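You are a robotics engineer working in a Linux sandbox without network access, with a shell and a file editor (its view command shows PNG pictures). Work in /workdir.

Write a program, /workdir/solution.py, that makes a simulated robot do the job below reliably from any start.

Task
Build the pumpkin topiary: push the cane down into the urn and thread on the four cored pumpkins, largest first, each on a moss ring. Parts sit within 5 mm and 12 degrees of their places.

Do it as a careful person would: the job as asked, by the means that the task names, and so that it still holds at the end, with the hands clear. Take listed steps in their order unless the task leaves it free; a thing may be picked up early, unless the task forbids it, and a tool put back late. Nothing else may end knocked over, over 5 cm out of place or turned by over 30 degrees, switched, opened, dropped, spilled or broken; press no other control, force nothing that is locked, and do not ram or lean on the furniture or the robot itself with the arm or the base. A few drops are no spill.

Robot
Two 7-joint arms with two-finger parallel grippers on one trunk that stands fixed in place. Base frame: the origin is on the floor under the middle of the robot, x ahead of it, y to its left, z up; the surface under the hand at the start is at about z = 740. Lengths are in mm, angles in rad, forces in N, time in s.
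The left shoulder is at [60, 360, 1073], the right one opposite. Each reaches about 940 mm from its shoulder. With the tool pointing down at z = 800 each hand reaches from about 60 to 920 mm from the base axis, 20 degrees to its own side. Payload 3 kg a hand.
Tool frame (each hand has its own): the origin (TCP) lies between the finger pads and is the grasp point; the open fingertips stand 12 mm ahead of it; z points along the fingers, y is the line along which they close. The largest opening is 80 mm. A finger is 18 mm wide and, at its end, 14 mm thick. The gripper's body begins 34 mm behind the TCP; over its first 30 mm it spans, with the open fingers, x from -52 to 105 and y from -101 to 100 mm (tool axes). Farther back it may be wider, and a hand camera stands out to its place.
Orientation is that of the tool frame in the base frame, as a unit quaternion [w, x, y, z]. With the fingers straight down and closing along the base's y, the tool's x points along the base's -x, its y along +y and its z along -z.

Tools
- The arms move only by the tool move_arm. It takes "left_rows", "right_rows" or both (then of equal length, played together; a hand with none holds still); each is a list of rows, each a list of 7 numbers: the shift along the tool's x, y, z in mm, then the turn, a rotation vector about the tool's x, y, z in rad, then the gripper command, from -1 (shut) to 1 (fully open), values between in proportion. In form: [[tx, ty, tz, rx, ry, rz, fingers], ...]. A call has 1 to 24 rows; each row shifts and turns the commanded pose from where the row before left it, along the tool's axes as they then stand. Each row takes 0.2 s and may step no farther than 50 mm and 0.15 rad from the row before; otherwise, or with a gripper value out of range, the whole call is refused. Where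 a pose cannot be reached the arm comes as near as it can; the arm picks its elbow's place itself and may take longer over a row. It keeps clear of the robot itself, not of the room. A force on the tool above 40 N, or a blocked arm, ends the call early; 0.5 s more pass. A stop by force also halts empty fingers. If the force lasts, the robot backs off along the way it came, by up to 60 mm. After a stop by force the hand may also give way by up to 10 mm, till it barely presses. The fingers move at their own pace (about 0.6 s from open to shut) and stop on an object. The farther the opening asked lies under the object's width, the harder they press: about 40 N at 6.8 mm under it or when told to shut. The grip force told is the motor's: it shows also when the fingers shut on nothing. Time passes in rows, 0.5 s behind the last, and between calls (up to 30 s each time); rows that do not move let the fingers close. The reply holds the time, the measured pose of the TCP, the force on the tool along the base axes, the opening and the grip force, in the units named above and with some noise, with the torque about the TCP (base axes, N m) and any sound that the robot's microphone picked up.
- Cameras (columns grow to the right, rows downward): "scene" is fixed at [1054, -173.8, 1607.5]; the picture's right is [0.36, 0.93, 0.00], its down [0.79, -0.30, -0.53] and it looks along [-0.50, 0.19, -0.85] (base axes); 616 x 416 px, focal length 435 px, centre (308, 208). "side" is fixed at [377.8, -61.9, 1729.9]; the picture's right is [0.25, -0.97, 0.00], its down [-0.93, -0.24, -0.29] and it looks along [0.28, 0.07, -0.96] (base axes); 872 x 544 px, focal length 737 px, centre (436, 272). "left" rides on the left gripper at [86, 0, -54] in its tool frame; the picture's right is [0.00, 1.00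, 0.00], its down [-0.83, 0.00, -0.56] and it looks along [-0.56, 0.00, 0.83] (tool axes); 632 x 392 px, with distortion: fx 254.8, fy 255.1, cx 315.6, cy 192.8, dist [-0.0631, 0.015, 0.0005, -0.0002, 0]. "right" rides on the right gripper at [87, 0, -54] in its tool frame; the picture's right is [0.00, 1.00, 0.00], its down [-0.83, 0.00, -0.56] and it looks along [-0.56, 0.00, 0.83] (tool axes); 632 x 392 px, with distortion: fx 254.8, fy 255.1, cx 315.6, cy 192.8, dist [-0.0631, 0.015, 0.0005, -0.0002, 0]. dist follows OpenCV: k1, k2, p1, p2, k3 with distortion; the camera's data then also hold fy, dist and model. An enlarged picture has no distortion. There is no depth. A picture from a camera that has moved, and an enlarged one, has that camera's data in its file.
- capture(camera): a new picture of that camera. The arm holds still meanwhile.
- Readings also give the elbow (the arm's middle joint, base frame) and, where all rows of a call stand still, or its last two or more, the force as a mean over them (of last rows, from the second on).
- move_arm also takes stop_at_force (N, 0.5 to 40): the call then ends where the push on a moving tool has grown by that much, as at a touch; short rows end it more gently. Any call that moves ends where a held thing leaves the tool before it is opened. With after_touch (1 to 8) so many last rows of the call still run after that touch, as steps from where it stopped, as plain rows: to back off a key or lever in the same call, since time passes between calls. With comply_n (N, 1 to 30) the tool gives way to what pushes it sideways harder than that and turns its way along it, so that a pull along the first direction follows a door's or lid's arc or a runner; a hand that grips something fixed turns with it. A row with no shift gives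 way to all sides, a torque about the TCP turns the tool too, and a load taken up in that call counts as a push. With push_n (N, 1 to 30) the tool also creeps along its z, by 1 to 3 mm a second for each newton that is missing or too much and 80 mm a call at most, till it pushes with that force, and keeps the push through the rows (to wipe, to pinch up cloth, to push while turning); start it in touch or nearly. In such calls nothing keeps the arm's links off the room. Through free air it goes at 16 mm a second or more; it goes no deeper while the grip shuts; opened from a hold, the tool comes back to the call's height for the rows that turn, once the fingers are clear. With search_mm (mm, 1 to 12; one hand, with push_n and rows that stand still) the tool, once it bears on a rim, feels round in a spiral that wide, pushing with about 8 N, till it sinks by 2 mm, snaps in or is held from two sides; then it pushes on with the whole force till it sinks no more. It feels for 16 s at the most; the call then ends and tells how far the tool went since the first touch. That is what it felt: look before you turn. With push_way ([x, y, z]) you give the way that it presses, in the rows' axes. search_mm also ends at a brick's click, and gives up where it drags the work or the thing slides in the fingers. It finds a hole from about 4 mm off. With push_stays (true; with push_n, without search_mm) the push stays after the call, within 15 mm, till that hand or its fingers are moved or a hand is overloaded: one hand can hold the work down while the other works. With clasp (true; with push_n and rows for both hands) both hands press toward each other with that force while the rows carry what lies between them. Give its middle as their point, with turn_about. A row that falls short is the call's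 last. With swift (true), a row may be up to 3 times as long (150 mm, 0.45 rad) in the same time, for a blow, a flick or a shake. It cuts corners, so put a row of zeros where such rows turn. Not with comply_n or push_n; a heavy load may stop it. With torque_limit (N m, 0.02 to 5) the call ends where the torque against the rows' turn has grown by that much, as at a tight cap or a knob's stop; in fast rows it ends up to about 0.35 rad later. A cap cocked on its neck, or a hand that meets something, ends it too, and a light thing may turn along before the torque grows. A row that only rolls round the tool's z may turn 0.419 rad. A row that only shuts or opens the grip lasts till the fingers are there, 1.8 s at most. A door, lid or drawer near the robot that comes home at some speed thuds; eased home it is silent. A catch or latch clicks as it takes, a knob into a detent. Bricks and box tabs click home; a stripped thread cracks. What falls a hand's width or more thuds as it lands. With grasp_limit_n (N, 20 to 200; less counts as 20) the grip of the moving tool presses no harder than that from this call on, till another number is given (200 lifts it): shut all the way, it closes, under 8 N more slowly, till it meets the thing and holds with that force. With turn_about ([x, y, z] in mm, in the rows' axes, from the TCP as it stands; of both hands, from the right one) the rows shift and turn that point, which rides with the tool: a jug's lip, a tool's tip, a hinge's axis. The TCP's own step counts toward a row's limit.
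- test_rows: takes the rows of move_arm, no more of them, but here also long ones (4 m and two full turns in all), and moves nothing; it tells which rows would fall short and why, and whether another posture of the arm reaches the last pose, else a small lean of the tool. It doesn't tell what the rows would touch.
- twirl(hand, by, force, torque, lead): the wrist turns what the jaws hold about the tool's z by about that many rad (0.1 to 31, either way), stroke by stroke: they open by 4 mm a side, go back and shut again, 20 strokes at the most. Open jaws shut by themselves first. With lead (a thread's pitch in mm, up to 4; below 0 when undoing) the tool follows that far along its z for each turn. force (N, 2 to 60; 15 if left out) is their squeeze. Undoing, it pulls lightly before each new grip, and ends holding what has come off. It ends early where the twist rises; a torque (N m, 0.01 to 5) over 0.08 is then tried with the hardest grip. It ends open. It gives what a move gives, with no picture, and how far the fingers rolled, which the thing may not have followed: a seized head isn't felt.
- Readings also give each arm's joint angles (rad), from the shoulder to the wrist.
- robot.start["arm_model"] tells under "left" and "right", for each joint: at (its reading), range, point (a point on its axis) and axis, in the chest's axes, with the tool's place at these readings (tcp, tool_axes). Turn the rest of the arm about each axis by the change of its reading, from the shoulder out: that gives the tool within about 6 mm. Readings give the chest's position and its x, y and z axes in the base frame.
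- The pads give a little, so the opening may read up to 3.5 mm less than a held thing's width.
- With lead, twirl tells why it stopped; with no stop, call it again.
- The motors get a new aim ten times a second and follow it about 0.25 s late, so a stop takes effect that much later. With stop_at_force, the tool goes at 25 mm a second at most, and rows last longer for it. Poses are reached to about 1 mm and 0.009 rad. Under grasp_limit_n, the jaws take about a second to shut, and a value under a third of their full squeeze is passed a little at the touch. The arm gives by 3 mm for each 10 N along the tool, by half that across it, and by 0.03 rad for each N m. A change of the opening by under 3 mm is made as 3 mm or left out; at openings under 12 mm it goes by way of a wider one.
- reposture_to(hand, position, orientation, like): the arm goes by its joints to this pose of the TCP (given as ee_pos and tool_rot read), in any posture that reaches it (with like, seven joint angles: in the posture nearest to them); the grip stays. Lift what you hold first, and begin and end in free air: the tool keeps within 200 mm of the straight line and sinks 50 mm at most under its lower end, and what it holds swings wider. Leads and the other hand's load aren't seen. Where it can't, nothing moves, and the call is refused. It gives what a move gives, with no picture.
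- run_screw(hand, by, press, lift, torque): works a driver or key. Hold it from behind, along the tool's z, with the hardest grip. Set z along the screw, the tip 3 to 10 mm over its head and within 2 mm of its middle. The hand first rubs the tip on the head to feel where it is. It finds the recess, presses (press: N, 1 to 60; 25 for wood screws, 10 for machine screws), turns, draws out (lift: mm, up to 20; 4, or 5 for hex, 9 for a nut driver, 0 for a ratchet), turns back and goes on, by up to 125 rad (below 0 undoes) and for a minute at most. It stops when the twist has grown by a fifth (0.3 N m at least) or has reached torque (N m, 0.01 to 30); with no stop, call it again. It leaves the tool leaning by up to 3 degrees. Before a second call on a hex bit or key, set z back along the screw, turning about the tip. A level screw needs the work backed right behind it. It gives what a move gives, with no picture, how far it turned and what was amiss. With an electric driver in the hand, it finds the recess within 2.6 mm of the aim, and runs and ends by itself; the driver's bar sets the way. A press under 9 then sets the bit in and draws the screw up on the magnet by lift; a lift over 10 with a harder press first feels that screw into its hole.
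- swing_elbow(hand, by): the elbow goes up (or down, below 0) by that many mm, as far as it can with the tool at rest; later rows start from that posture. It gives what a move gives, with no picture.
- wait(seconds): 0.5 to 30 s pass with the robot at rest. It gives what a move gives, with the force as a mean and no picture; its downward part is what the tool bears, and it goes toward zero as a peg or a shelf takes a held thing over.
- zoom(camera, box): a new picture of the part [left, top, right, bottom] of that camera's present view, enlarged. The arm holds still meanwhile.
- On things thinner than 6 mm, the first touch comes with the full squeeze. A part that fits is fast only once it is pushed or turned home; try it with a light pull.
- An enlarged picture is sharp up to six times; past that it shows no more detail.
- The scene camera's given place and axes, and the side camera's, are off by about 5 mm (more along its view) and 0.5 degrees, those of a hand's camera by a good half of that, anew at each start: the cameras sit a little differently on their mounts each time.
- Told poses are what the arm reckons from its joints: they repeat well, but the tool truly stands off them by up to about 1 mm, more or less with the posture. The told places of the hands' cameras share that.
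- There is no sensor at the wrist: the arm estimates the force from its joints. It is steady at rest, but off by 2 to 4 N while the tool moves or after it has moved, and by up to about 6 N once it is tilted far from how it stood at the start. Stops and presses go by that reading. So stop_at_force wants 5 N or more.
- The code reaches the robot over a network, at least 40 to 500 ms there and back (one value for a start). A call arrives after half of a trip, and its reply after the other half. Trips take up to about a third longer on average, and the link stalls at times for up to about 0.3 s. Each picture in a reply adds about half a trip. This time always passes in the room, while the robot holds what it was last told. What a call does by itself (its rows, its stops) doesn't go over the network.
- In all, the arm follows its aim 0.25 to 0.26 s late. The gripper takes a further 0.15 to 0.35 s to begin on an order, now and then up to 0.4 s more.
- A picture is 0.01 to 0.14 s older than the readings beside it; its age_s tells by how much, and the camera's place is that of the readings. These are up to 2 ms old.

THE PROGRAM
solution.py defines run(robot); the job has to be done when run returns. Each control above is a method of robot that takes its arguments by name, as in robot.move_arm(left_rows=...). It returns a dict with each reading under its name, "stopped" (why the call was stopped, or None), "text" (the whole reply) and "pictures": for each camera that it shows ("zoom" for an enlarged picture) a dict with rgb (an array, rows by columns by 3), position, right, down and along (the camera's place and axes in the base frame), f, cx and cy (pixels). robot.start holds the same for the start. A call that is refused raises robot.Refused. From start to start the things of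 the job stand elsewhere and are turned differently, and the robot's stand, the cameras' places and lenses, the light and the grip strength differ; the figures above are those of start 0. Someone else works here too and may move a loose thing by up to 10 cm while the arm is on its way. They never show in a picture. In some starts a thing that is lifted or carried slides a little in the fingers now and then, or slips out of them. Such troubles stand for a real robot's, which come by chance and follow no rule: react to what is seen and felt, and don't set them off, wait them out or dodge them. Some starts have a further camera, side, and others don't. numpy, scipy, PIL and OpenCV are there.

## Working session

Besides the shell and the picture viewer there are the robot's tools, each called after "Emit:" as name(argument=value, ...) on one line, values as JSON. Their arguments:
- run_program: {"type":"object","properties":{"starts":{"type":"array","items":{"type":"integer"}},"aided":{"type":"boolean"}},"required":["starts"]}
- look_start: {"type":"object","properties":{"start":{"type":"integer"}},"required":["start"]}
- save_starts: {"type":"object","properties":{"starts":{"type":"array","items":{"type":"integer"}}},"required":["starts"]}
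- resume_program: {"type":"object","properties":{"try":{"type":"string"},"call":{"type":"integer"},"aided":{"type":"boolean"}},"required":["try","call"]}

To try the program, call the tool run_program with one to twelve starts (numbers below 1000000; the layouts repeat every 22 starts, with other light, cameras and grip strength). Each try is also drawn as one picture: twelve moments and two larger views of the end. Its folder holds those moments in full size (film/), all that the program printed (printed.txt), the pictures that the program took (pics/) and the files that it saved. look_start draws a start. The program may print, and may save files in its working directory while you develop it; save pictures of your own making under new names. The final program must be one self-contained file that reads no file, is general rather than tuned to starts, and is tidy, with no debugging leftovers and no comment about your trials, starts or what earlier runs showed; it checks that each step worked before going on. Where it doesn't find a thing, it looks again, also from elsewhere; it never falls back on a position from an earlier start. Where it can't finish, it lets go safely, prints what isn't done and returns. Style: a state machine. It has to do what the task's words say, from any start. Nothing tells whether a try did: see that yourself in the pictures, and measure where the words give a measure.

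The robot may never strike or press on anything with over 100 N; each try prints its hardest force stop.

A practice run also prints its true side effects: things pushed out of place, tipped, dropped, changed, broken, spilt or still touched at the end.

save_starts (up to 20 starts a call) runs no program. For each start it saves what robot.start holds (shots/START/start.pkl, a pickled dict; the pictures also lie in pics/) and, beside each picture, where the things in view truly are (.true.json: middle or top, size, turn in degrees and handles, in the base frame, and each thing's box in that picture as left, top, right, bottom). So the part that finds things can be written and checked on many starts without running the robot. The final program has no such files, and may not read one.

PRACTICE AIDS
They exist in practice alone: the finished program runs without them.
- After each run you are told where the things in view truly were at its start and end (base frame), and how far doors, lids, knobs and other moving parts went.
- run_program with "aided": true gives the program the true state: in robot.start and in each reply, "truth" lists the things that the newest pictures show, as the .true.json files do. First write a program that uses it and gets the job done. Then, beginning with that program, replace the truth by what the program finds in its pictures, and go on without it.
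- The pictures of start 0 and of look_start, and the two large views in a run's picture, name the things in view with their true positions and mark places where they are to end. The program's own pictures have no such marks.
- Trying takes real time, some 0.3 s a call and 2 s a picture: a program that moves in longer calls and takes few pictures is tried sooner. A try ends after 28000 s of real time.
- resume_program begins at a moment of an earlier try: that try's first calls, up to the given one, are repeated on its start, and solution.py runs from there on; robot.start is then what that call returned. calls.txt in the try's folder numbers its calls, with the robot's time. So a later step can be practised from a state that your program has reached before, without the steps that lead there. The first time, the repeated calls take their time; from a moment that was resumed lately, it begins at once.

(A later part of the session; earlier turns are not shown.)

```bash
cd /workdir && cat src/i_job.py
```

```text
# ---------------------------------------------------------------------------------------------
# The job
# ---------------------------------------------------------------------------------------------

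class Job:
    """The state machine. Each state is a method that does one step, checks it and returns the next state.

    survey -> take_stock -> choose, which starts one of these and is returned to after each:
        examine
        plan_move -> approach_part -> pick -> (turn_over ->) set_down
        plan_cane -> approach_cane -> pick -> aim_cane -> insert_cane -> check_cane (<-> press_cane)
        approach_part -> pick -> aim_part -> thread -> check_stack
    and at last inspect (<-> straighten) -> finish. A step that fails leads to recover, or to give_up.
    """

    MOST_TROUBLES = 10  # in a row, with nothing added to the topiary in between
    OVERLOOKS = ((590, 140, 1080, 0), (660, 30, 1100, -25), (600, 290, 1060, 20), (700, 200, 1120, -60))

    def __init__(self, robot):
        readings = dict(robot.start)
        self.robot = robot
        self.arms = [Arm(robot, side, readings) for side in ('left', 'right')]
        self.scene = Scene()
        self.planner = Planner(self.scene, self.arms)
        self.crew = Crew(self.planner)
        self.troubles = 0
        self.searches = 0
        self.part = None       # the part at hand; None for the cane
        self.grasp = None      # how it is taken
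        self.purpose = None    # the state that follows once it is lifted
        self.unchecked = None  # the state that has yet to check what was last brought to the urn

    def run(self):
        state = self.survey
        while state is not None:
            try:
                state = state()
            except (Trouble, self.robot.Refused) as trouble:
                print(f'{state.__name__}: {trouble}')
                state = self.retry(self.recover)

    def retry(self, state):
        self.troubles += 1
        return state if self.troubles <= self.MOST_TROUBLES else self.give_up

    # Finding things

    def overlook(self, arm):
        """Takes the arm above its half of the board, to another place at each search."""
        x, aside, z, turn = self.OVERLOOKS[self.searches % len(self.OVERLOOKS)]
        middle = 50.0 if self.scene.board is None else self.scene.board.centre[1]
        self.crew.make_way(arm)
        for y in np.linspace(middle + aside * arm.outward, 300 * arm.outward, 5):
            path = self.planner.route(arm, Pose(np.array([x, y, z], float), pointing(turn * arm.outward)))
            if path:
                return self.crew.travel(arm, path)
        self.searches += 1
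        raise Trouble(f'the {arm.side} arm cannot get above the board')

    def survey(self):
        """Finds the board and the urn, and calibrates both hand cameras on the urn's hole."""
        views = []
        for arm in self.arms:
            self.overlook(arm)
            views.append(arm.picture())
        self.searches += 1
        board = find_board(views)
        if board is None:
            raise Trouble('the board is not in sight')
        self.scene.board = board
        for guess in find_urns(views, board)[:3]:
            near, far = self.planner.nearest_first(guess)
            first = self.crew.calibrate(near, guess)
            second = None if first is None else self.crew.calibrate(far, first, known=first)
            if second is not None:
                self.scene.hole, self.searches = at_height((first + second) / 2, HOLE_Z), 0
                return self.take_stock
        raise Trouble("the urn's hole is not in sight")

    def take_stock(self):
        """Looks over the table for the urn, the parts, the cane and what else stands about."""
        scene, wide, near, rims = self.scene, [], [], []
        for arm in self.arms:
            self.overlook(arm)
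            arm.fingers(FULL_OPENING)
            wide.append(arm.picture())
            corners = np.array([[0.05, 0.0], [0.45, 0.0], [0.05, 0.3], [0.45, 0.3]])
            near += [arm.zoom(corner * wide[-1].size, (corner + 0.5) * wide[-1].size) for corner in corners]
            rims.append(find_rim(arm.close_up(scene.hole, 65), scene.hole, 4))
        self.searches += 1
        first = not scene.mapped
        if first:
            scene.board = find_board(wide) or scene.board
        sighted = find_parts(near, scene.board)
        for part in scene.parts:
            again = [new for new in sighted if new.kind.colour == part.kind.colour and norm(new.centre - part.centre) < 14]
            part.measured &= bool(again)
            sighted = [new for new in sighted if new not in again]
        scene.parts += sighted
        if first:
            scene.set_ground(cloth_heights(wide, scene.board, scene.parts, scene.grid))
        if not scene.standing:
            scene.lying = find_lying_cane(wide, scene.board)
        if all(rim is None for rim in rims):
            self.locate_urn(find_urns(wide, scene.board)[:3])
        return self.choose

    def locate_urn(self, guesses):
        """Finds the urn again, at one of these places or where it was."""
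        scene, before = self.scene, self.scene.hole
        for guess in [*guesses, before]:
            scene.hole = at_height(guess, HOLE_Z)
            rim = self.crew.locate(self.planner.nearest_first(guess)[0], at_height(guess, URN_RIM_Z), 80,
                                   lambda view: find_rim(view, guess, 28), ['stack'])
            if rim is not None and abs(rim[2] - URN_RIM_Z) < 5:
                scene.hole = at_height(rim, HOLE_Z) if norm((rim - before)[:2]) > 2.5 else before
                return
        raise Trouble('the urn is not in sight')

    def choose(self):
        """Decides what comes next."""
        scene, planner = self.scene, self.planner
        if scene.stacked == len(STACK):
            return self.inspect
        self.part = next((part for part in scene.parts if not part.measured), None)
        if self.part:
            return self.examine
        kinds, wanted = [part.kind for part in scene.parts], STACK[scene.stacked:]
        if any(kinds.count(kind) < wanted.count(kind) for kind in wanted) and self.searches < len(self.OVERLOOKS):
            return self.take_stock
        if not scene.standing:
            self.part = planner.in_the_way()
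            return self.plan_move if self.part else self.plan_cane
        candidates = [part for part in scene.parts if part.kind is wanted[0]]
        if not candidates:
            self.unchecked = self.check_stack
            raise Trouble(f'the {wanted[0].name} is not in sight')
        for self.part in sorted(candidates, key=lambda part: norm(part.centre - scene.hole)):
            self.grasp = planner.threading_grasp(self.part) if self.part.ready else None
            if self.grasp:
                self.purpose = self.aim_part
                return self.approach_part
        self.part = next((part for part in candidates if planner.moving_grasp(part)), candidates[0])
        return self.plan_move

    def examine(self):
        """Measures a sighted part from near by, or strikes it from the list."""
        scene, found = self.scene, self.crew.measure_part(self.part)
        scene.parts.remove(self.part)
        if found and not (scene.standing and norm((found.centre - scene.hole)[:2]) < 22):
            scene.parts = [part for part in scene.parts if norm(part.centre - found.centre) > 22] + [found]
        return self.choose

    # Picking up and putting down

    def plan_move(self):
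        """Plans to lay the part, or else a neighbour that hems it in, level at a free spot."""
        nearest = sorted(self.scene.parts, key=lambda part: norm(part.centre - self.part.centre))
        for self.part in nearest[:3]:
            self.grasp = self.planner.moving_grasp(self.part)
            if self.grasp:
                self.purpose = self.turn_over if self.grasp.load.inverted else self.set_down
                return self.approach_part
        nearest[0].measured = False
        raise Trouble('there is no room to grasp the next part')

    def approach(self):
        arm = self.grasp.arm
        self.crew.make_way(arm)
        arm.fingers(self.grasp.opening)
        self.crew.go(arm, self.grasp.approach)

    def approach_part(self):
        """Brings the open hand before the part and checks that the part is still there."""
        part, grasp = self.part, self.grasp
        self.approach()
        middle = spot_part(grasp.arm.close_up(part.centre, 50), part, 12)
        if middle is None or norm(middle - part.centre) > 4:
            part.measured = False
            raise Trouble(f'the {part.kind.name} is no longer where it was')
        shift = at_height(middle - part.centre, 0)
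        part.centre, grasp.pose = part.centre + shift, grasp.pose.moved(shift)
        return self.pick

    def grip(self):
        """Moves in from the approach and shuts the fingers; returns the load."""
        grasp, arm = self.grasp, self.grasp.arm
        arm.settle(grasp.pose.back(36))
        touched = arm.feel(grasp.pose)
        if not touched:
            arm.settle(grasp.pose)
            arm.fingers(0)
        if touched or not -4.5 < arm.width - grasp.width < 3.5:
            arm.fingers(grasp.opening)
            arm.glide([grasp.approach])
            raise Trouble('the hand met something on its way in' if touched else 'the fingers did not get a proper hold')
        centre = arm.pose.local(grasp.pose.at(grasp.load.centre))
        return Load(grasp.load.kind, centre * [1, 0, 1], grasp.load.axis @ grasp.pose.R.T @ arm.pose.R)

    def pick(self):
        """Grips the part or the cane and lifts it."""
        arm = self.grasp.arm
        if self.part:
            self.part.measured = False
        arm.load = self.grip()
        if self.part:
            self.scene.parts.remove(self.part)
            arm.look_at_part()
        else:
            self.scene.lying = None
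        arm.glide([arm.pose.moved(10 * UP), arm.pose.moved(20 * UP), self.grasp.approach.moved(10 * UP)])
        return self.purpose

    def lay_down(self, arm):
        """Lays what the arm holds on a free spot of the board, or the cane where it was."""
        kind = arm.load.kind
        goal = self.planner.setting_down(arm, arm.load, arm.pose.p) if kind else self.grasp.pose
        if goal is None:
            raise Trouble(f'there is no free spot for the {kind.name}')
        self.crew.make_way(arm)
        self.crew.go(arm, goal.moved(60 * UP))
        arm.settle(goal.moved(24 * UP))
        arm.feel(goal, step=3.0)
        if kind:
            self.scene.parts.append(Part(kind, at_height(arm.held_part.centre, BOARD_Z + kind.half), UP, measured=False))
        arm.release()
        arm.glide([goal.moved(30 * UP), goal.moved(70 * UP)])

    def set_down(self):
        self.lay_down(self.grasp.arm)
        return self.choose

    def turn_over(self):
        """Hands an upside-down pumpkin to the other hand, which takes it from its top."""
        giver = self.grasp.arm
        plan = self.planner.handing_over(giver)
        if plan is None:
            raise Trouble('there is no room to hand the pumpkin over')
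        offer, taking = plan
        self.crew.go(giver, offer)
        giver.settle(offer)
        taking.arm.fingers(taking.opening)
        self.crew.go(taking.arm, taking.approach)
        part = giver.held_part
        middle = spot_part(taking.arm.close_up(part.centre, 50), part, 12)
        if middle is None:
            raise Trouble('the offered pumpkin is not in sight')
        taking.pose = taking.pose.moved(middle - part.centre)
        self.grasp = taking
        taking.arm.load = self.grip()
        giver.release()
        giver.glide([giver.pose.back(35), giver.pose.back(70)])
        self.crew.park(giver)
        return self.set_down

    # The cane

    def plan_cane(self):
        """Measures the lying cane and plans its grasp, or else to move the part nearest to it."""
        scene = self.scene
        if scene.lying is None:
            raise Trouble('the cane is not in sight')
        arm = self.planner.nearest_first(scene.lying.mean(0))[0]
        across = (heading(scene.lying[1] - scene.lying[0]) - arm.bearing(scene.lying.mean(0))) % 180 - 90
        places = [(across, *place[1:]) for place in CANE_VIEWS]
        ends, _ = self.crew.measure_cane(arm, scene.lying, places, 12, ['cane'])
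        if ends is None or abs(norm(ends[1] - ends[0]) - CANE_LENGTH) > 12:
            raise Trouble('the cane is no longer where it was')
        if np.abs(ends[:, 2] - REST_Z).max() < 3:
            ends[:, 2] = REST_Z
        scene.lying, self.part = ends, None
        self.grasp, self.purpose = self.planner.cane_grasp(ends), self.aim_cane
        if self.grasp:
            return self.approach_cane
        self.part = min(scene.parts, key=lambda part: norm(part.centre - ends.mean(0)), default=None)
        return self.retry(self.plan_move if self.part else self.take_stock)

    def approach_cane(self):
        """Brings the open hand above the cane and checks that the cane is still there."""
        ends = self.scene.lying
        self.approach()
        view = self.grasp.arm.picture()
        traced = trace_cane(view, *ends, slack=8)
        if traced is None or np.abs((ends - view.position) @ unit(np.cross(*(traced - view.position)))).max() > 4:
            raise Trouble('the cane is no longer where it was')
        return self.pick

    def aim_cane(self):
        """Holds the cane over the hole and lines it up by the other hand's camera."""
        scene, arm = self.scene, self.grasp.arm
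        yaw = self.planner.inserting(arm, arm.load)
        if yaw is None:
            raise Trouble('the cane cannot be held over the urn')
        self.crew.go(arm, Pose.bringing(arm.load.foot, at_height(scene.hole, URN_RIM_Z + 30), arm.load.upright(yaw)))
        foot = arm.pose.at(arm.load.foot)
        ends, views = self.crew.measure_cane(self.planner.other(arm), np.array([foot, foot + 75 * UP]), SIDE_VIEWS, 40,
                                             also=[scene.hole])
        holes = [find_hole(view, scene.hole) for view in views]
        if ends is None or any(hole is None for hole in holes):
            raise Trouble("the cane's foot and the urn's hole are not both in sight")
        foot = arm.pose.local(ends[0])
        axis = unit(arm.pose.local(ends[1]) - foot)
        arm.load = Load(None, foot + axis * CANE_LENGTH / 2, axis)
        hole = np.mean(holes, axis=0)
        if norm(hole - scene.hole) > 2.5:
            scene.hole = hole
        self.crew.make_way(arm)
        arm.settle(Pose.bringing(foot, at_height(hole, FOAM_Z + 12), arm.load.upright(yaw)))
        return self.insert_cane

    def insert_cane(self):
        """Feels the cane into the hole, pushes it down and lets go."""
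        scene, arm = self.scene, self.grasp.arm
        above, height = arm.pose, arm.pose.at(arm.load.foot)[2]
        scene.standing, self.unchecked = True, self.check_cane
        if arm.feel(above.moved((FOAM_Z - 14 - height) * UP), step=2.5):
            scene.standing, self.unchecked = False, None
            arm.glide([above.moved(15 * UP)])
            print('insert_cane: the cane missed the hole')
            return self.retry(self.aim_cane)
        arm.feel(above.moved((CANE_TOP_Z - CANE_LENGTH - 5 - height) * UP), force=14.0, step=3.0)
        arm.release()
        arm.glide([arm.pose.back(30), arm.pose.back(65)])
        return self.check_cane

    def check_cane(self):
        """Checks that the cane stands in the urn, all the way down."""
        scene, arm = self.scene, self.planner.nearest_first(self.scene.hole)[0]
        whole = np.array([scene.hole, at_height(scene.hole, CANE_TOP_Z)])
        ends, _ = self.crew.measure_cane(arm, whole, SIDE_VIEWS, 14, ['stack'])
        if ends is None:
            scene.standing, self.unchecked = False, None
            raise Trouble('the cane does not stand in the urn')
        scene.tip = self.crew.locate(arm, ends[1], 40, lambda view: find_tip(view, ends[1]), ['stack'])
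        if scene.tip is None:
            raise Trouble("the cane's tip is not in sight")
        if scene.tip[2] > CANE_TOP_Z + 2.5:
            return self.retry(self.press_cane)
        self.troubles, self.unchecked = 0, None
        return self.choose

    def press_cane(self):
        """Pushes the cane home with the shut fingertips."""
        tip, arm = self.scene.tip, self.planner.nearest_first(self.scene.hole)[0]
        above = Pose(tip + 50 * UP, pointing(arm.bearing(tip)))
        arm.fingers(0)
        self.crew.go(arm, above)
        arm.settle(above)
        arm.feel(Pose(at_height(self.scene.hole, CANE_TOP_Z), above.R), force=28.0, step=3.0)
        arm.glide([above])
        arm.fingers(FULL_OPENING)
        return self.check_cane

    # Threading

    def aim_part(self):
        """Finds the cane's tip and the part's place in the fingers, and holds the part just above the tip."""
        scene, arm = self.scene, self.grasp.arm
        top, yaw = at_height(scene.hole, CANE_TOP_Z), self.planner.threading(arm, arm.load)
        if yaw is None:
            raise Trouble('the part cannot be held over the cane')
        upright = arm.load.upright(yaw)
        for aside in (0, 30, -30):
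            self.crew.go(arm, Pose.bringing(TIP_VIEW + [0, aside, 0], top, upright))
            tip = find_tip(arm.close_up(top, 40), top)
            if tip is not None:
                break
        else:
            raise Trouble("the cane's tip is not in sight")
        self.unchecked = self.check_stack
        arm.glide(arm.pose.towards(Pose.bringing(arm.load.foot, tip + 24 * UP, upright), 30.0))
        part, (view, steady) = arm.held_part, arm.look_at_part()
        middle = spot_part(view, part, 6)
        if middle is None or not steady:
            raise Trouble(f'the {part.kind.name} has shifted in the fingers')
        arm.load.centre = arm.pose.local(view.onto(middle, part.centre))
        arm.load.pattern = surface_pattern(view, arm.held_part)
        arm.settle(Pose.bringing(arm.load.foot, tip + 15 * UP, upright))
        return self.thread

    def thread(self):
        """Threads the part, guides it down as far as the hand can follow, and lets go.

        A part that binds on the cane is let go there: lifting it would draw the cane out with it.
        """
        scene, arm = self.scene, self.grasp.arm
        load, above = arm.load, arm.pose
        if not arm.feel(above.moved(-27 * UP), step=3.0):
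            lowest = max(SEAT_Z[scene.stacked] - 1, CANE_TOP_Z - load.headroom())
            arm.feel(Pose.bringing(load.centre, at_height(scene.hole, lowest), above.R))
        elif arm.pose.at(load.foot)[2] > CANE_TOP_Z - 4 and arm.look_at_part()[1]:
            arm.glide([above.moved(20 * UP)])
            raise Trouble(f'the {load.kind.name} missed the cane')
        arm.release()
        arm.glide(arm.pose.towards(Pose(at_height(arm.pose.p, CANE_TOP_Z + 60), arm.pose.R), 20.0))
        return self.check_stack

    def check_stack(self):
        """Checks that the next part of the stack sits at its place."""
        scene, arm = self.scene, self.planner.nearest_first(self.scene.hole)[0]
        part = scene.seat(scene.stacked)
        self.unchecked = None
        for view in itertools.islice(self.crew.close_ups(arm, part.centre, 55, SIDE_VIEWS, ['stack']), 3):
            if spot_part(view, part, 10) is not None:
                scene.stacked, self.troubles = scene.stacked + 1, 0
                return self.choose
        print(f'check_stack: the {part.kind.name} is not on the cane')
        return self.retry(self.take_stock)

    def inspect(self):
        """Checks that the topiary's top stands over the middle of the urn."""
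        top, arm = self.scene.seat(-1), self.planner.nearest_first(self.scene.hole)[0]
        centre = self.crew.locate(arm, top.centre, 50, lambda view: spot_part(view, top, 14), ['stack'])
        if centre is None:
            raise Trouble('the top pumpkin is not in sight')
        if norm((centre - top.centre)[:2]) < 3:
            return self.finish
        self.grasp = self.planner.threading_grasp(Part(top.kind, centre, UP), ['stack'])
        if self.grasp is None:
            raise Trouble('there is no room to set the topiary upright')
        return self.retry(self.straighten)

    def straighten(self):
        """Takes the top pumpkin and brings it, with the cane, over the middle of the urn."""
        arm = self.grasp.arm
        self.approach()
        arm.load = self.grip()
        arm.feel(Pose.bringing(arm.load.centre, self.scene.seat(-1).centre, arm.pose.R), step=1.5)
        arm.release()
        arm.glide(arm.pose.towards(arm.pose.moved(70 * UP), 20.0))
        return self.inspect

    # Ending

    def recover(self):
        """Draws empty hands back, lays down what is held, and finds out how things stand."""
        for arm in sorted(self.arms, key=lambda arm: arm.load is not None):
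            if arm.load is None:
                self.crew.withdraw(arm)
            else:
                self.lay_down(arm)
                self.unchecked = None
        return self.unchecked or (self.survey if self.scene.hole is None else self.take_stock)

    def give_up(self):
        """Lets go of what is held, clears the hands and tells what is left to do."""
        scene = self.scene
        for arm in self.arms:
            for step in (self.lay_down, Arm.lower, Arm.release, self.crew.withdraw, self.crew.park):
                with contextlib.suppress(Trouble, self.robot.Refused):
                    if arm.load or step in (self.crew.withdraw, self.crew.park):
                        step(arm)
        left = ['push the cane down into the urn'] * (not scene.standing or self.unchecked == self.check_cane)
        left += [f'thread on the {kind.name}' for kind in STACK[scene.stacked:]]
        print('Not done: ' + ', '.join(left or ['set the topiary upright']) + '.')

    def finish(self):
        for arm in self.arms:
            self.crew.park(arm)
        print('The topiary is built.')


def run(robot):
    Job(robot).run()
```

```bash
cd /workdir && cat src/b_vision.py src/c_parts.py
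```

```text
# ---------------------------------------------------------------------------------------------
# Colours and edges; the urn's hole, and the hand cameras' mounts from it
# ---------------------------------------------------------------------------------------------

def blur(image, sigma):
    return cv2.GaussianBlur(image.astype(np.float32), (0, 0), sigma)


def log_colours(rgb, sigma):
    """Brightness, redness (red over green) and yellowness (green over blue), as logarithms."""
    red, green, blue = np.moveaxis(np.log(blur(rgb, sigma) + 4.0), -1, 0)
    return (red + green + blue) / 3, red - green, green - blue


def circle(centre, radius, axis=UP, angles=np.linspace(0, 360, 73)):
    return centre + radius * np.array([level(angle) for angle in angles]) @ tilting(axis).T


def match_edges(view, centre, lines, reach, softness, weak):
    """Slides these lines across the picture, by up to reach, until they lie along its edges.

    Returns a point on the line of sight to where centre is then, and how well they fit (up to 1).
    Edges are blurred by softness, and count half where the colours change by weak in a millimetre.
    """
    size = max(np.linalg.norm(line - centre, axis=1).max() for line in lines)
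    grid = Grid.facing(view, centre, size + reach + 3 * softness, softness / 2)
    seen = cv2.erode(view.sees(grid.points).astype(np.uint8), np.ones((9, 9)))
    slopes = [np.gradient(image, grid.step) for image in log_colours(view.sample(grid.points), 2.0)]
    field = sum((down + 1j * across) ** 2 for down, across in slopes)
    field *= seen / (np.abs(field) + weak ** 2)
    template, length = np.zeros(grid.shape, complex), 0.0
    for line in lines:
        index = grid.index(view.onto(line, centre, np.cross(*grid.axes)))
        steps = np.diff(index, axis=0) @ [1, 1j]
        np.add.at(template, tuple(np.round((index[1:] + index[:-1]) / 2).astype(int).T), -steps ** 2 / np.abs(steps))
        length += np.abs(steps).sum()
    fit = blur(signal.correlate(field, template / length, 'same', 'fft').real, 1.0)
    fit[np.linalg.norm(grid.points - centre, axis=-1) > reach] = 0
    return grid.point(np.unravel_index(fit.argmax(), grid.shape)), fit.max()


def find_hole(view, guess):
    """The middle of the dark hole in the foam near guess, or None."""
    grid = Grid(at_height(guess, HOLE_Z), 26, 0.25)
    green = blur(view.sample(grid.points)[..., 1], 1.0)
    foam = np.median(green)
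    labels, count = ndimage.label(green < 0.5 * (foam + green.min()))
    for label in np.argsort(-np.bincount(labels.ravel())[1:])[:3] + 1:
        inside = np.argwhere(labels == label)
        spread = np.sqrt(np.linalg.eigvalsh(np.cov(inside.T))) * 4 * grid.step if len(inside) > 9 else [0]
        centre = grid.point(inside.mean(0))
        if 7 < min(spread) and max(spread) < 11.5 and green.min() < 0.6 * foam and view.sees(centre, 8):
            return centre
    return None


def find_rim(view, guess, reach):
    """The middle of the urn's rim within reach of guess, or None."""
    guess = at_height(guess, URN_RIM_Z)
    middle, fit = match_edges(view, guess, [circle(guess, FOAM_RADIUS)], reach, 0.6, 0.04)
    find_rim.fit = fit
    return view.onto(middle, guess) if fit > 0.35 else None


def fit_mount(sightings, known=None):
    """The mount correction and the hole's place from (uncorrected view, hole seen) pairs.

    known is the hole's place by the other camera. Also returns the largest miss of a line of sight, in mm.
    """
    def misses(x):
        out = []
        for view, seen in sightings:
            moved = View(view.picture, x[:6])
            ray = unit(moved.axes @ view.axes.T @ (seen - view.position))
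            out.append(np.cross(x[6:] - moved.position, ray))
        return np.array(out)

    def residuals(x):
        astray = x[8] - HOLE_Z if known is None else x[6:] - known
        return np.r_[misses(x).ravel() / 0.3, x[:3] / [2, 2, 4], x[3:6] / 0.0035, astray / 0.7]

    first = np.r_[np.zeros(6), np.median([seen for _, seen in sightings], axis=0)]
    x = optimize.least_squares(residuals, first, x_scale=[1] * 3 + [0.003] * 3 + [1] * 3).x
    return x[:6], x[6:], np.linalg.norm(misses(x), axis=1).max()


# ---------------------------------------------------------------------------------------------
# Rings and pumpkins in close-up pictures
# ---------------------------------------------------------------------------------------------

@dataclass(frozen=True)
class Kind:
    name: str
    colour: str
    radius: float
    half: float              # half the body's height
    top: float = 0.0         # from the middle up to the bore's mouth, or to the stem
    bottom: float = 0.0      # from the middle down to the bore's mouth

    def extent(self, along):
        """How far the body reaches from its middle in a direction with this cosine to its axis."""
        along = np.minimum(np.abs(along), 1.0)
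        return ((self.radius * np.sqrt(1 - along ** 2)) ** 1.55 + (self.half * along) ** 1.55) ** (1 / 1.55)


RING = Kind('moss ring', 'green', 23.0, 7.5)
LARGE = Kind('large pumpkin', 'orange', 29.0, 19.5, 12.6, 18.0)
MEDIUM = Kind('medium pumpkin', 'white', 26.0, 17.5, 11.0, 16.2)
SMALL = Kind('small pumpkin', 'orange', 22.5, 15.5, 9.2, 14.2)
STEMMED = Kind('stemmed pumpkin', 'white', 19.6, 14.0, 12.5, 13.0)
STACK = (RING, LARGE, RING, MEDIUM, RING, SMALL, RING, STEMMED)


def ramp(x, low, high):
    return np.clip((x - low) / (high - low), 0, 1)


def disc(radius):
    return cv2.getStructuringElement(cv2.MORPH_ELLIPSE, (2 * round(radius) + 1,) * 2)


def colour_share(colour, redness, yellowness):
    """How surely each pixel has the colour of the moss or of the orange pumpkins."""
    if colour == 'green':
        return ramp(yellowness, 0.52, 0.82) * ramp(redness, 0.25, 0.1)
    return ramp(yellowness, 0.5, 0.85) * ramp(redness, 0.22, 0.4)


def groove_share(grid, bright, redness, yellowness):
    """Thin dark lines on a pale ground: what tells a white pumpkin from the board."""
    vivid = colour_share('green', redness, yellowness) + colour_share('orange', redness, yellowness) > 0.5
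    vivid = cv2.morphologyEx(vivid.astype(np.uint8), cv2.MORPH_OPEN, disc(2 / grid.step))
    lines = cv2.morphologyEx(bright, cv2.MORPH_BLACKHAT, disc(2 / grid.step))
    pale = (cv2.dilate(vivid, disc(3 / grid.step)) == 0) & (bright + lines > np.median(bright) - 0.5)
    return ramp(lines, 0.06, 0.16) * pale


def closed_path(gain):
    """The smooth closed path with the most gain through a table of angles by radii."""
    count, radii = gain.shape
    jumps = np.arange(-3, 4)
    reach = np.clip(np.arange(radii)[:, None] + jumps, 0, radii - 1)
    total, came = np.zeros(radii), []
    for i in range(2 * count):
        options = total[reach] - 0.035 * jumps ** 2
        came.append(reach[np.arange(radii), options.argmax(1)])
        total = options.max(1) + gain[i % count]
    path = [total.argmax()]
    for step in came[:0:-1]:
        path.append(step[path[-1]])
    return np.roll(path[::-1][count // 2:count // 2 + count], count // 2)


def biggest_spot(mask, opening):
    """The pixels of the largest blob that a disc of this radius fits into."""
    labels, count = ndimage.label(cv2.morphologyEx(mask.astype(np.uint8), cv2.MORPH_OPEN, disc(opening)))
    return np.argwhere(labels == np.bincount(labels.ravel())[1:].argmax() + 1) if count else np.zeros((0, 2))


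@dataclass
class Outline:
    """A part as one picture shows it."""
    view: View
    middle: np.ndarray       # a point on the line of sight through the outline's middle
    normals: np.ndarray      # of planes through the camera that touch the outline
    hole: np.ndarray = None  # a point on the line of sight to the bore's mouth
    stem: np.ndarray = None  # the same for the stem


def trace_outline(view, guess, colour, least=0.8):
    """The outline of the part of this colour nearest to guess, if at least this share of it shows."""
    grid = Grid.facing(view, guess, 56, 0.4)
    bright, redness, yellowness = log_colours(view.sample(grid.points), 1.0)
    white = colour == 'white'
    body = groove_share(grid, bright, redness, yellowness) if white else colour_share(colour, redness, yellowness)
    shade = (bright - blur(bright, 5)) / 0.2 if white else body
    off = np.linalg.norm(grid.points - guess, axis=-1)
    weight = blur(body * view.sees(grid.points, 1), 13 / grid.step) * np.exp(-(off / 60) ** 2)
    middle = np.array(np.unravel_index(weight.argmax(), grid.shape), float)

    slope = np.gradient(blur(shade, 0.7))
    angles = np.linspace(0, 2 * np.pi, 96, endpoint=False)
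    ways = np.stack([np.cos(angles), np.sin(angles)], -1)
    radii = np.arange(12 if white else 6, 37, grid.step)
    for _ in range(3):
        index = middle + ways[:, None] * radii[:, None] / grid.step
        outward = sum(ndimage.map_coordinates(s, np.moveaxis(index, -1, 0), order=1) * w[:, None]
                      for s, w in zip(slope, ways.T))
        edge = np.tanh((np.abs(outward) if white else -outward) / 0.15)
        path = np.arange(len(ways)), closed_path(edge * np.sqrt(radii / 20))
        line = index[path]
        middle = (line.max(0) + line.min(0)) / 2
    inside = cv2.fillPoly(np.zeros(grid.shape, np.uint8), [line[:, ::-1].round().astype(np.int32)], 1)
    inside = cv2.erode(inside, disc(1.5 / grid.step)) > 0
    seen = view.sees(grid.point(line), 3)
    if ((edge[path] > 0.3) & seen).mean() < least or body[inside].mean() < (0.04 if white else 0.6):
        return None

    farthest = (line @ ways[::3].T).argmax(0)
    ways, touching = ways[::3][seen[farthest]], grid.point(line[farthest[seen[farthest]]])
    normals = unit(np.cross(ways[:, ::-1] * [-1, 1] @ grid.axes, touching - view.position))
    normals *= np.sign((normals * (ways @ grid.axes)).sum(1))[:, None]
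    outline = Outline(view, grid.point(middle), normals)
    outline.line = grid.point(line)
    outline.q = (round(float((edge[path] > 0.3).mean()), 2), round(float(body[inside].mean()), 2))
    if colour != 'green':
        red = bright + (2 * redness + yellowness) / 3
        dark = np.median(red[inside]) - red
        spot = biggest_spot(inside & (dark > 0.65), 2 / grid.step)
        if 35 < len(spot) * grid.step ** 2 < 130 and dark[tuple(spot.T)].mean() > 0.95:
            outline.hole = grid.point(spot.mean(0))
        outline.dbg = (round(len(spot) * grid.step ** 2), round(float(dark[tuple(spot.T)].mean()), 2) if len(spot) else 0)
    if white and outline.hole is None:
        spot = biggest_spot(inside & (yellowness > np.median(yellowness[inside]) + 0.17), 1.6 / grid.step)
        outline.dbg += (round(len(spot) * grid.step ** 2),)
        if 45 < len(spot) * grid.step ** 2 < 300:
            outline.stem = grid.point(spot.mean(0))
    return outline


@dataclass(eq=False)
class Part:
    kind: Kind
    centre: np.ndarray
    axis: np.ndarray         # from its bottom to its top
    flat: bool = False       # it lies level on the board or on the table
    measured: bool = True    # its pose comes from close-ups, not only from a wide picture

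    @property
    def ready(self):
        return self.flat and self.axis[2] > 0

    @property
    def top(self):
        return self.centre[2] + self.kind.extent(self.axis[2]) + (10 if self.kind is STEMMED else 2)


def shape_misses(outlines, kind, centre, axis):
    """By how much a part in this pose misses what the pictures show, in units of their noise."""
    misses = []
    for outline in outlines:
        eye = outline.view.position
        misses.append((outline.normals @ (eye - centre) - kind.extent(outline.normals @ axis)) / 1.5)
        shows_top = axis @ (eye - centre) > 0
        if outline.hole is not None:
            mouth = centre + axis * (kind.top if shows_top and kind is not STEMMED else -kind.bottom)
            misses.append(np.cross(mouth - eye, unit(outline.hole - eye)) / 0.6)
        if outline.stem is not None:
            misses.append(np.cross(centre + axis * kind.top - eye, unit(outline.stem - eye)) / 1.2)
    return np.concatenate(misses)


def solve(misses, first):
    """The parameters with the least robust sum of squared misses, and that sum."""
    fit = optimize.least_squares(misses, first, loss='soft_l1', max_nfev=25, xtol=1e-4, ftol=1e-4)
    return fit.x, 2 * fit.cost


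def fit_part(outlines, colour, board):
    """The part that these outlines from different places show, or None."""
    middle = crossing([o.view.position for o in outlines], [o.middle - o.view.position for o in outlines])
    leans = [UP] + [unit(UP + level(way)) for way in range(0, 360, 90)]
    fits = []
    for kind in dict.fromkeys(k for k in STACK if k.colour == colour):
        for side in (1,) if kind is RING else (1, -1):
            doubt = 0.0 if side > 0 else 3.0
            for lean in leans:
                def pose(x):
                    return x[:3], side * unit(np.r_[x[3:] / 20, 1.0])
                x, cost = solve(lambda x: shape_misses(outlines, kind, *pose(x)), np.r_[middle, 20 * lean[:2] / lean[2]])
                fits.append((cost + doubt + 8.0, Part(kind, *pose(x))))
            inset = board.inset(middle)
            if inset > 2 or inset < -0.7 * kind.radius:
                z = (BOARD_Z if inset > 0 else TABLE_Z) + kind.half
                x, cost = solve(lambda x: np.r_[shape_misses(outlines, kind, x, side * UP), (x[2] - z) / 0.6], middle)
                fits.append((cost + doubt, Part(kind, at_height(x, z), side * UP, True)))
    cost, part = min(fits, key=lambda fit: fit[0])
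    part.dbg = sorted((round(c, 1), p.kind.name[:2], p.flat, round(float(p.axis[2]), 2)) for c, p in fits)
    return part if cost < 22 * len(outlines) and TABLE_Z < part.centre[2] < CANE_TOP_Z else None


def silhouette(view, part):
    """The line round the part as this camera sees it."""
    angles = np.linspace(0, 2 * np.pi, 181)
    axes = Grid.facing(view, part.centre, 1, 1).axes
    out, round_ = (np.c_[np.cos(a), np.sin(a)] @ axes for a in (angles, angles + np.pi / 2))
    reach = ndimage.gaussian_filter1d(part.kind.extent(out @ part.axis), 3, mode='wrap') - 0.5 * (part.kind is not RING)
    reach /= np.sqrt(1 - (reach / norm(part.centre - view.position)) ** 2)
    return part.centre + reach[:, None] * out + np.gradient(reach, angles)[:, None] * round_


def has_colour(view, points, colour):
    """Whether most of these points have the colour in the picture."""
    _, redness, yellowness = log_colours(view.sample(points[None]), 0.1)
    if colour == 'white':
        return ((np.abs(redness - 0.1) < 0.2) & (yellowness < 0.42)).mean() > 0.6
    return colour_share(colour, redness, yellowness).mean() > 0.6


def spot_part(view, part, reach):
    """A point on the line of sight to the middle of this part, if it is within reach of its place."""
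    line = silhouette(view, part)
    middle, fit = match_edges(view, part.centre, [line], reach, 1.0, 0.04)
    spot_part.fit = fit
    inside = np.vstack([middle + share * (line - part.centre) for share in (0.55, 0.8)])
    return middle if fit > 0.3 and has_colour(view, inside[view.sees(inside)], part.kind.colour) else None


def surface_pattern(view, part):
    """The flecks of a ring, or the grooves of a pumpkin, round its middle."""
    grid = Grid.facing(view, part.centre, 0.75 * part.kind.radius + 4, 0.4)
    bright, _, yellowness = log_colours(view.sample(grid.points), 1.5)
    image = yellowness if part.kind is RING else bright
    off = np.linalg.norm(grid.points - part.centre, axis=-1)
    inside = (off < 0.75 * part.kind.radius) & (off > 10 * (part.kind is RING))
    detail = (image - blur(image, 5)) * inside
    return np.tanh(detail / (1.5 * np.abs(detail[inside]).mean() + 1e-6)).astype(np.float32)


def same_pattern(a, b):
    """Whether two patterns of a held part are alike and lie at the same place."""
    _, fit, _, place = cv2.minMaxLoc(cv2.matchTemplate(a, b[10:-10, 10:-10], cv2.TM_CCOEFF_NORMED))
    same_pattern.fit = fit, norm(np.subtract(place, 10)) * 0.4
    return fit > 0.55 and norm(np.subtract(place, 10)) < 4.3
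```

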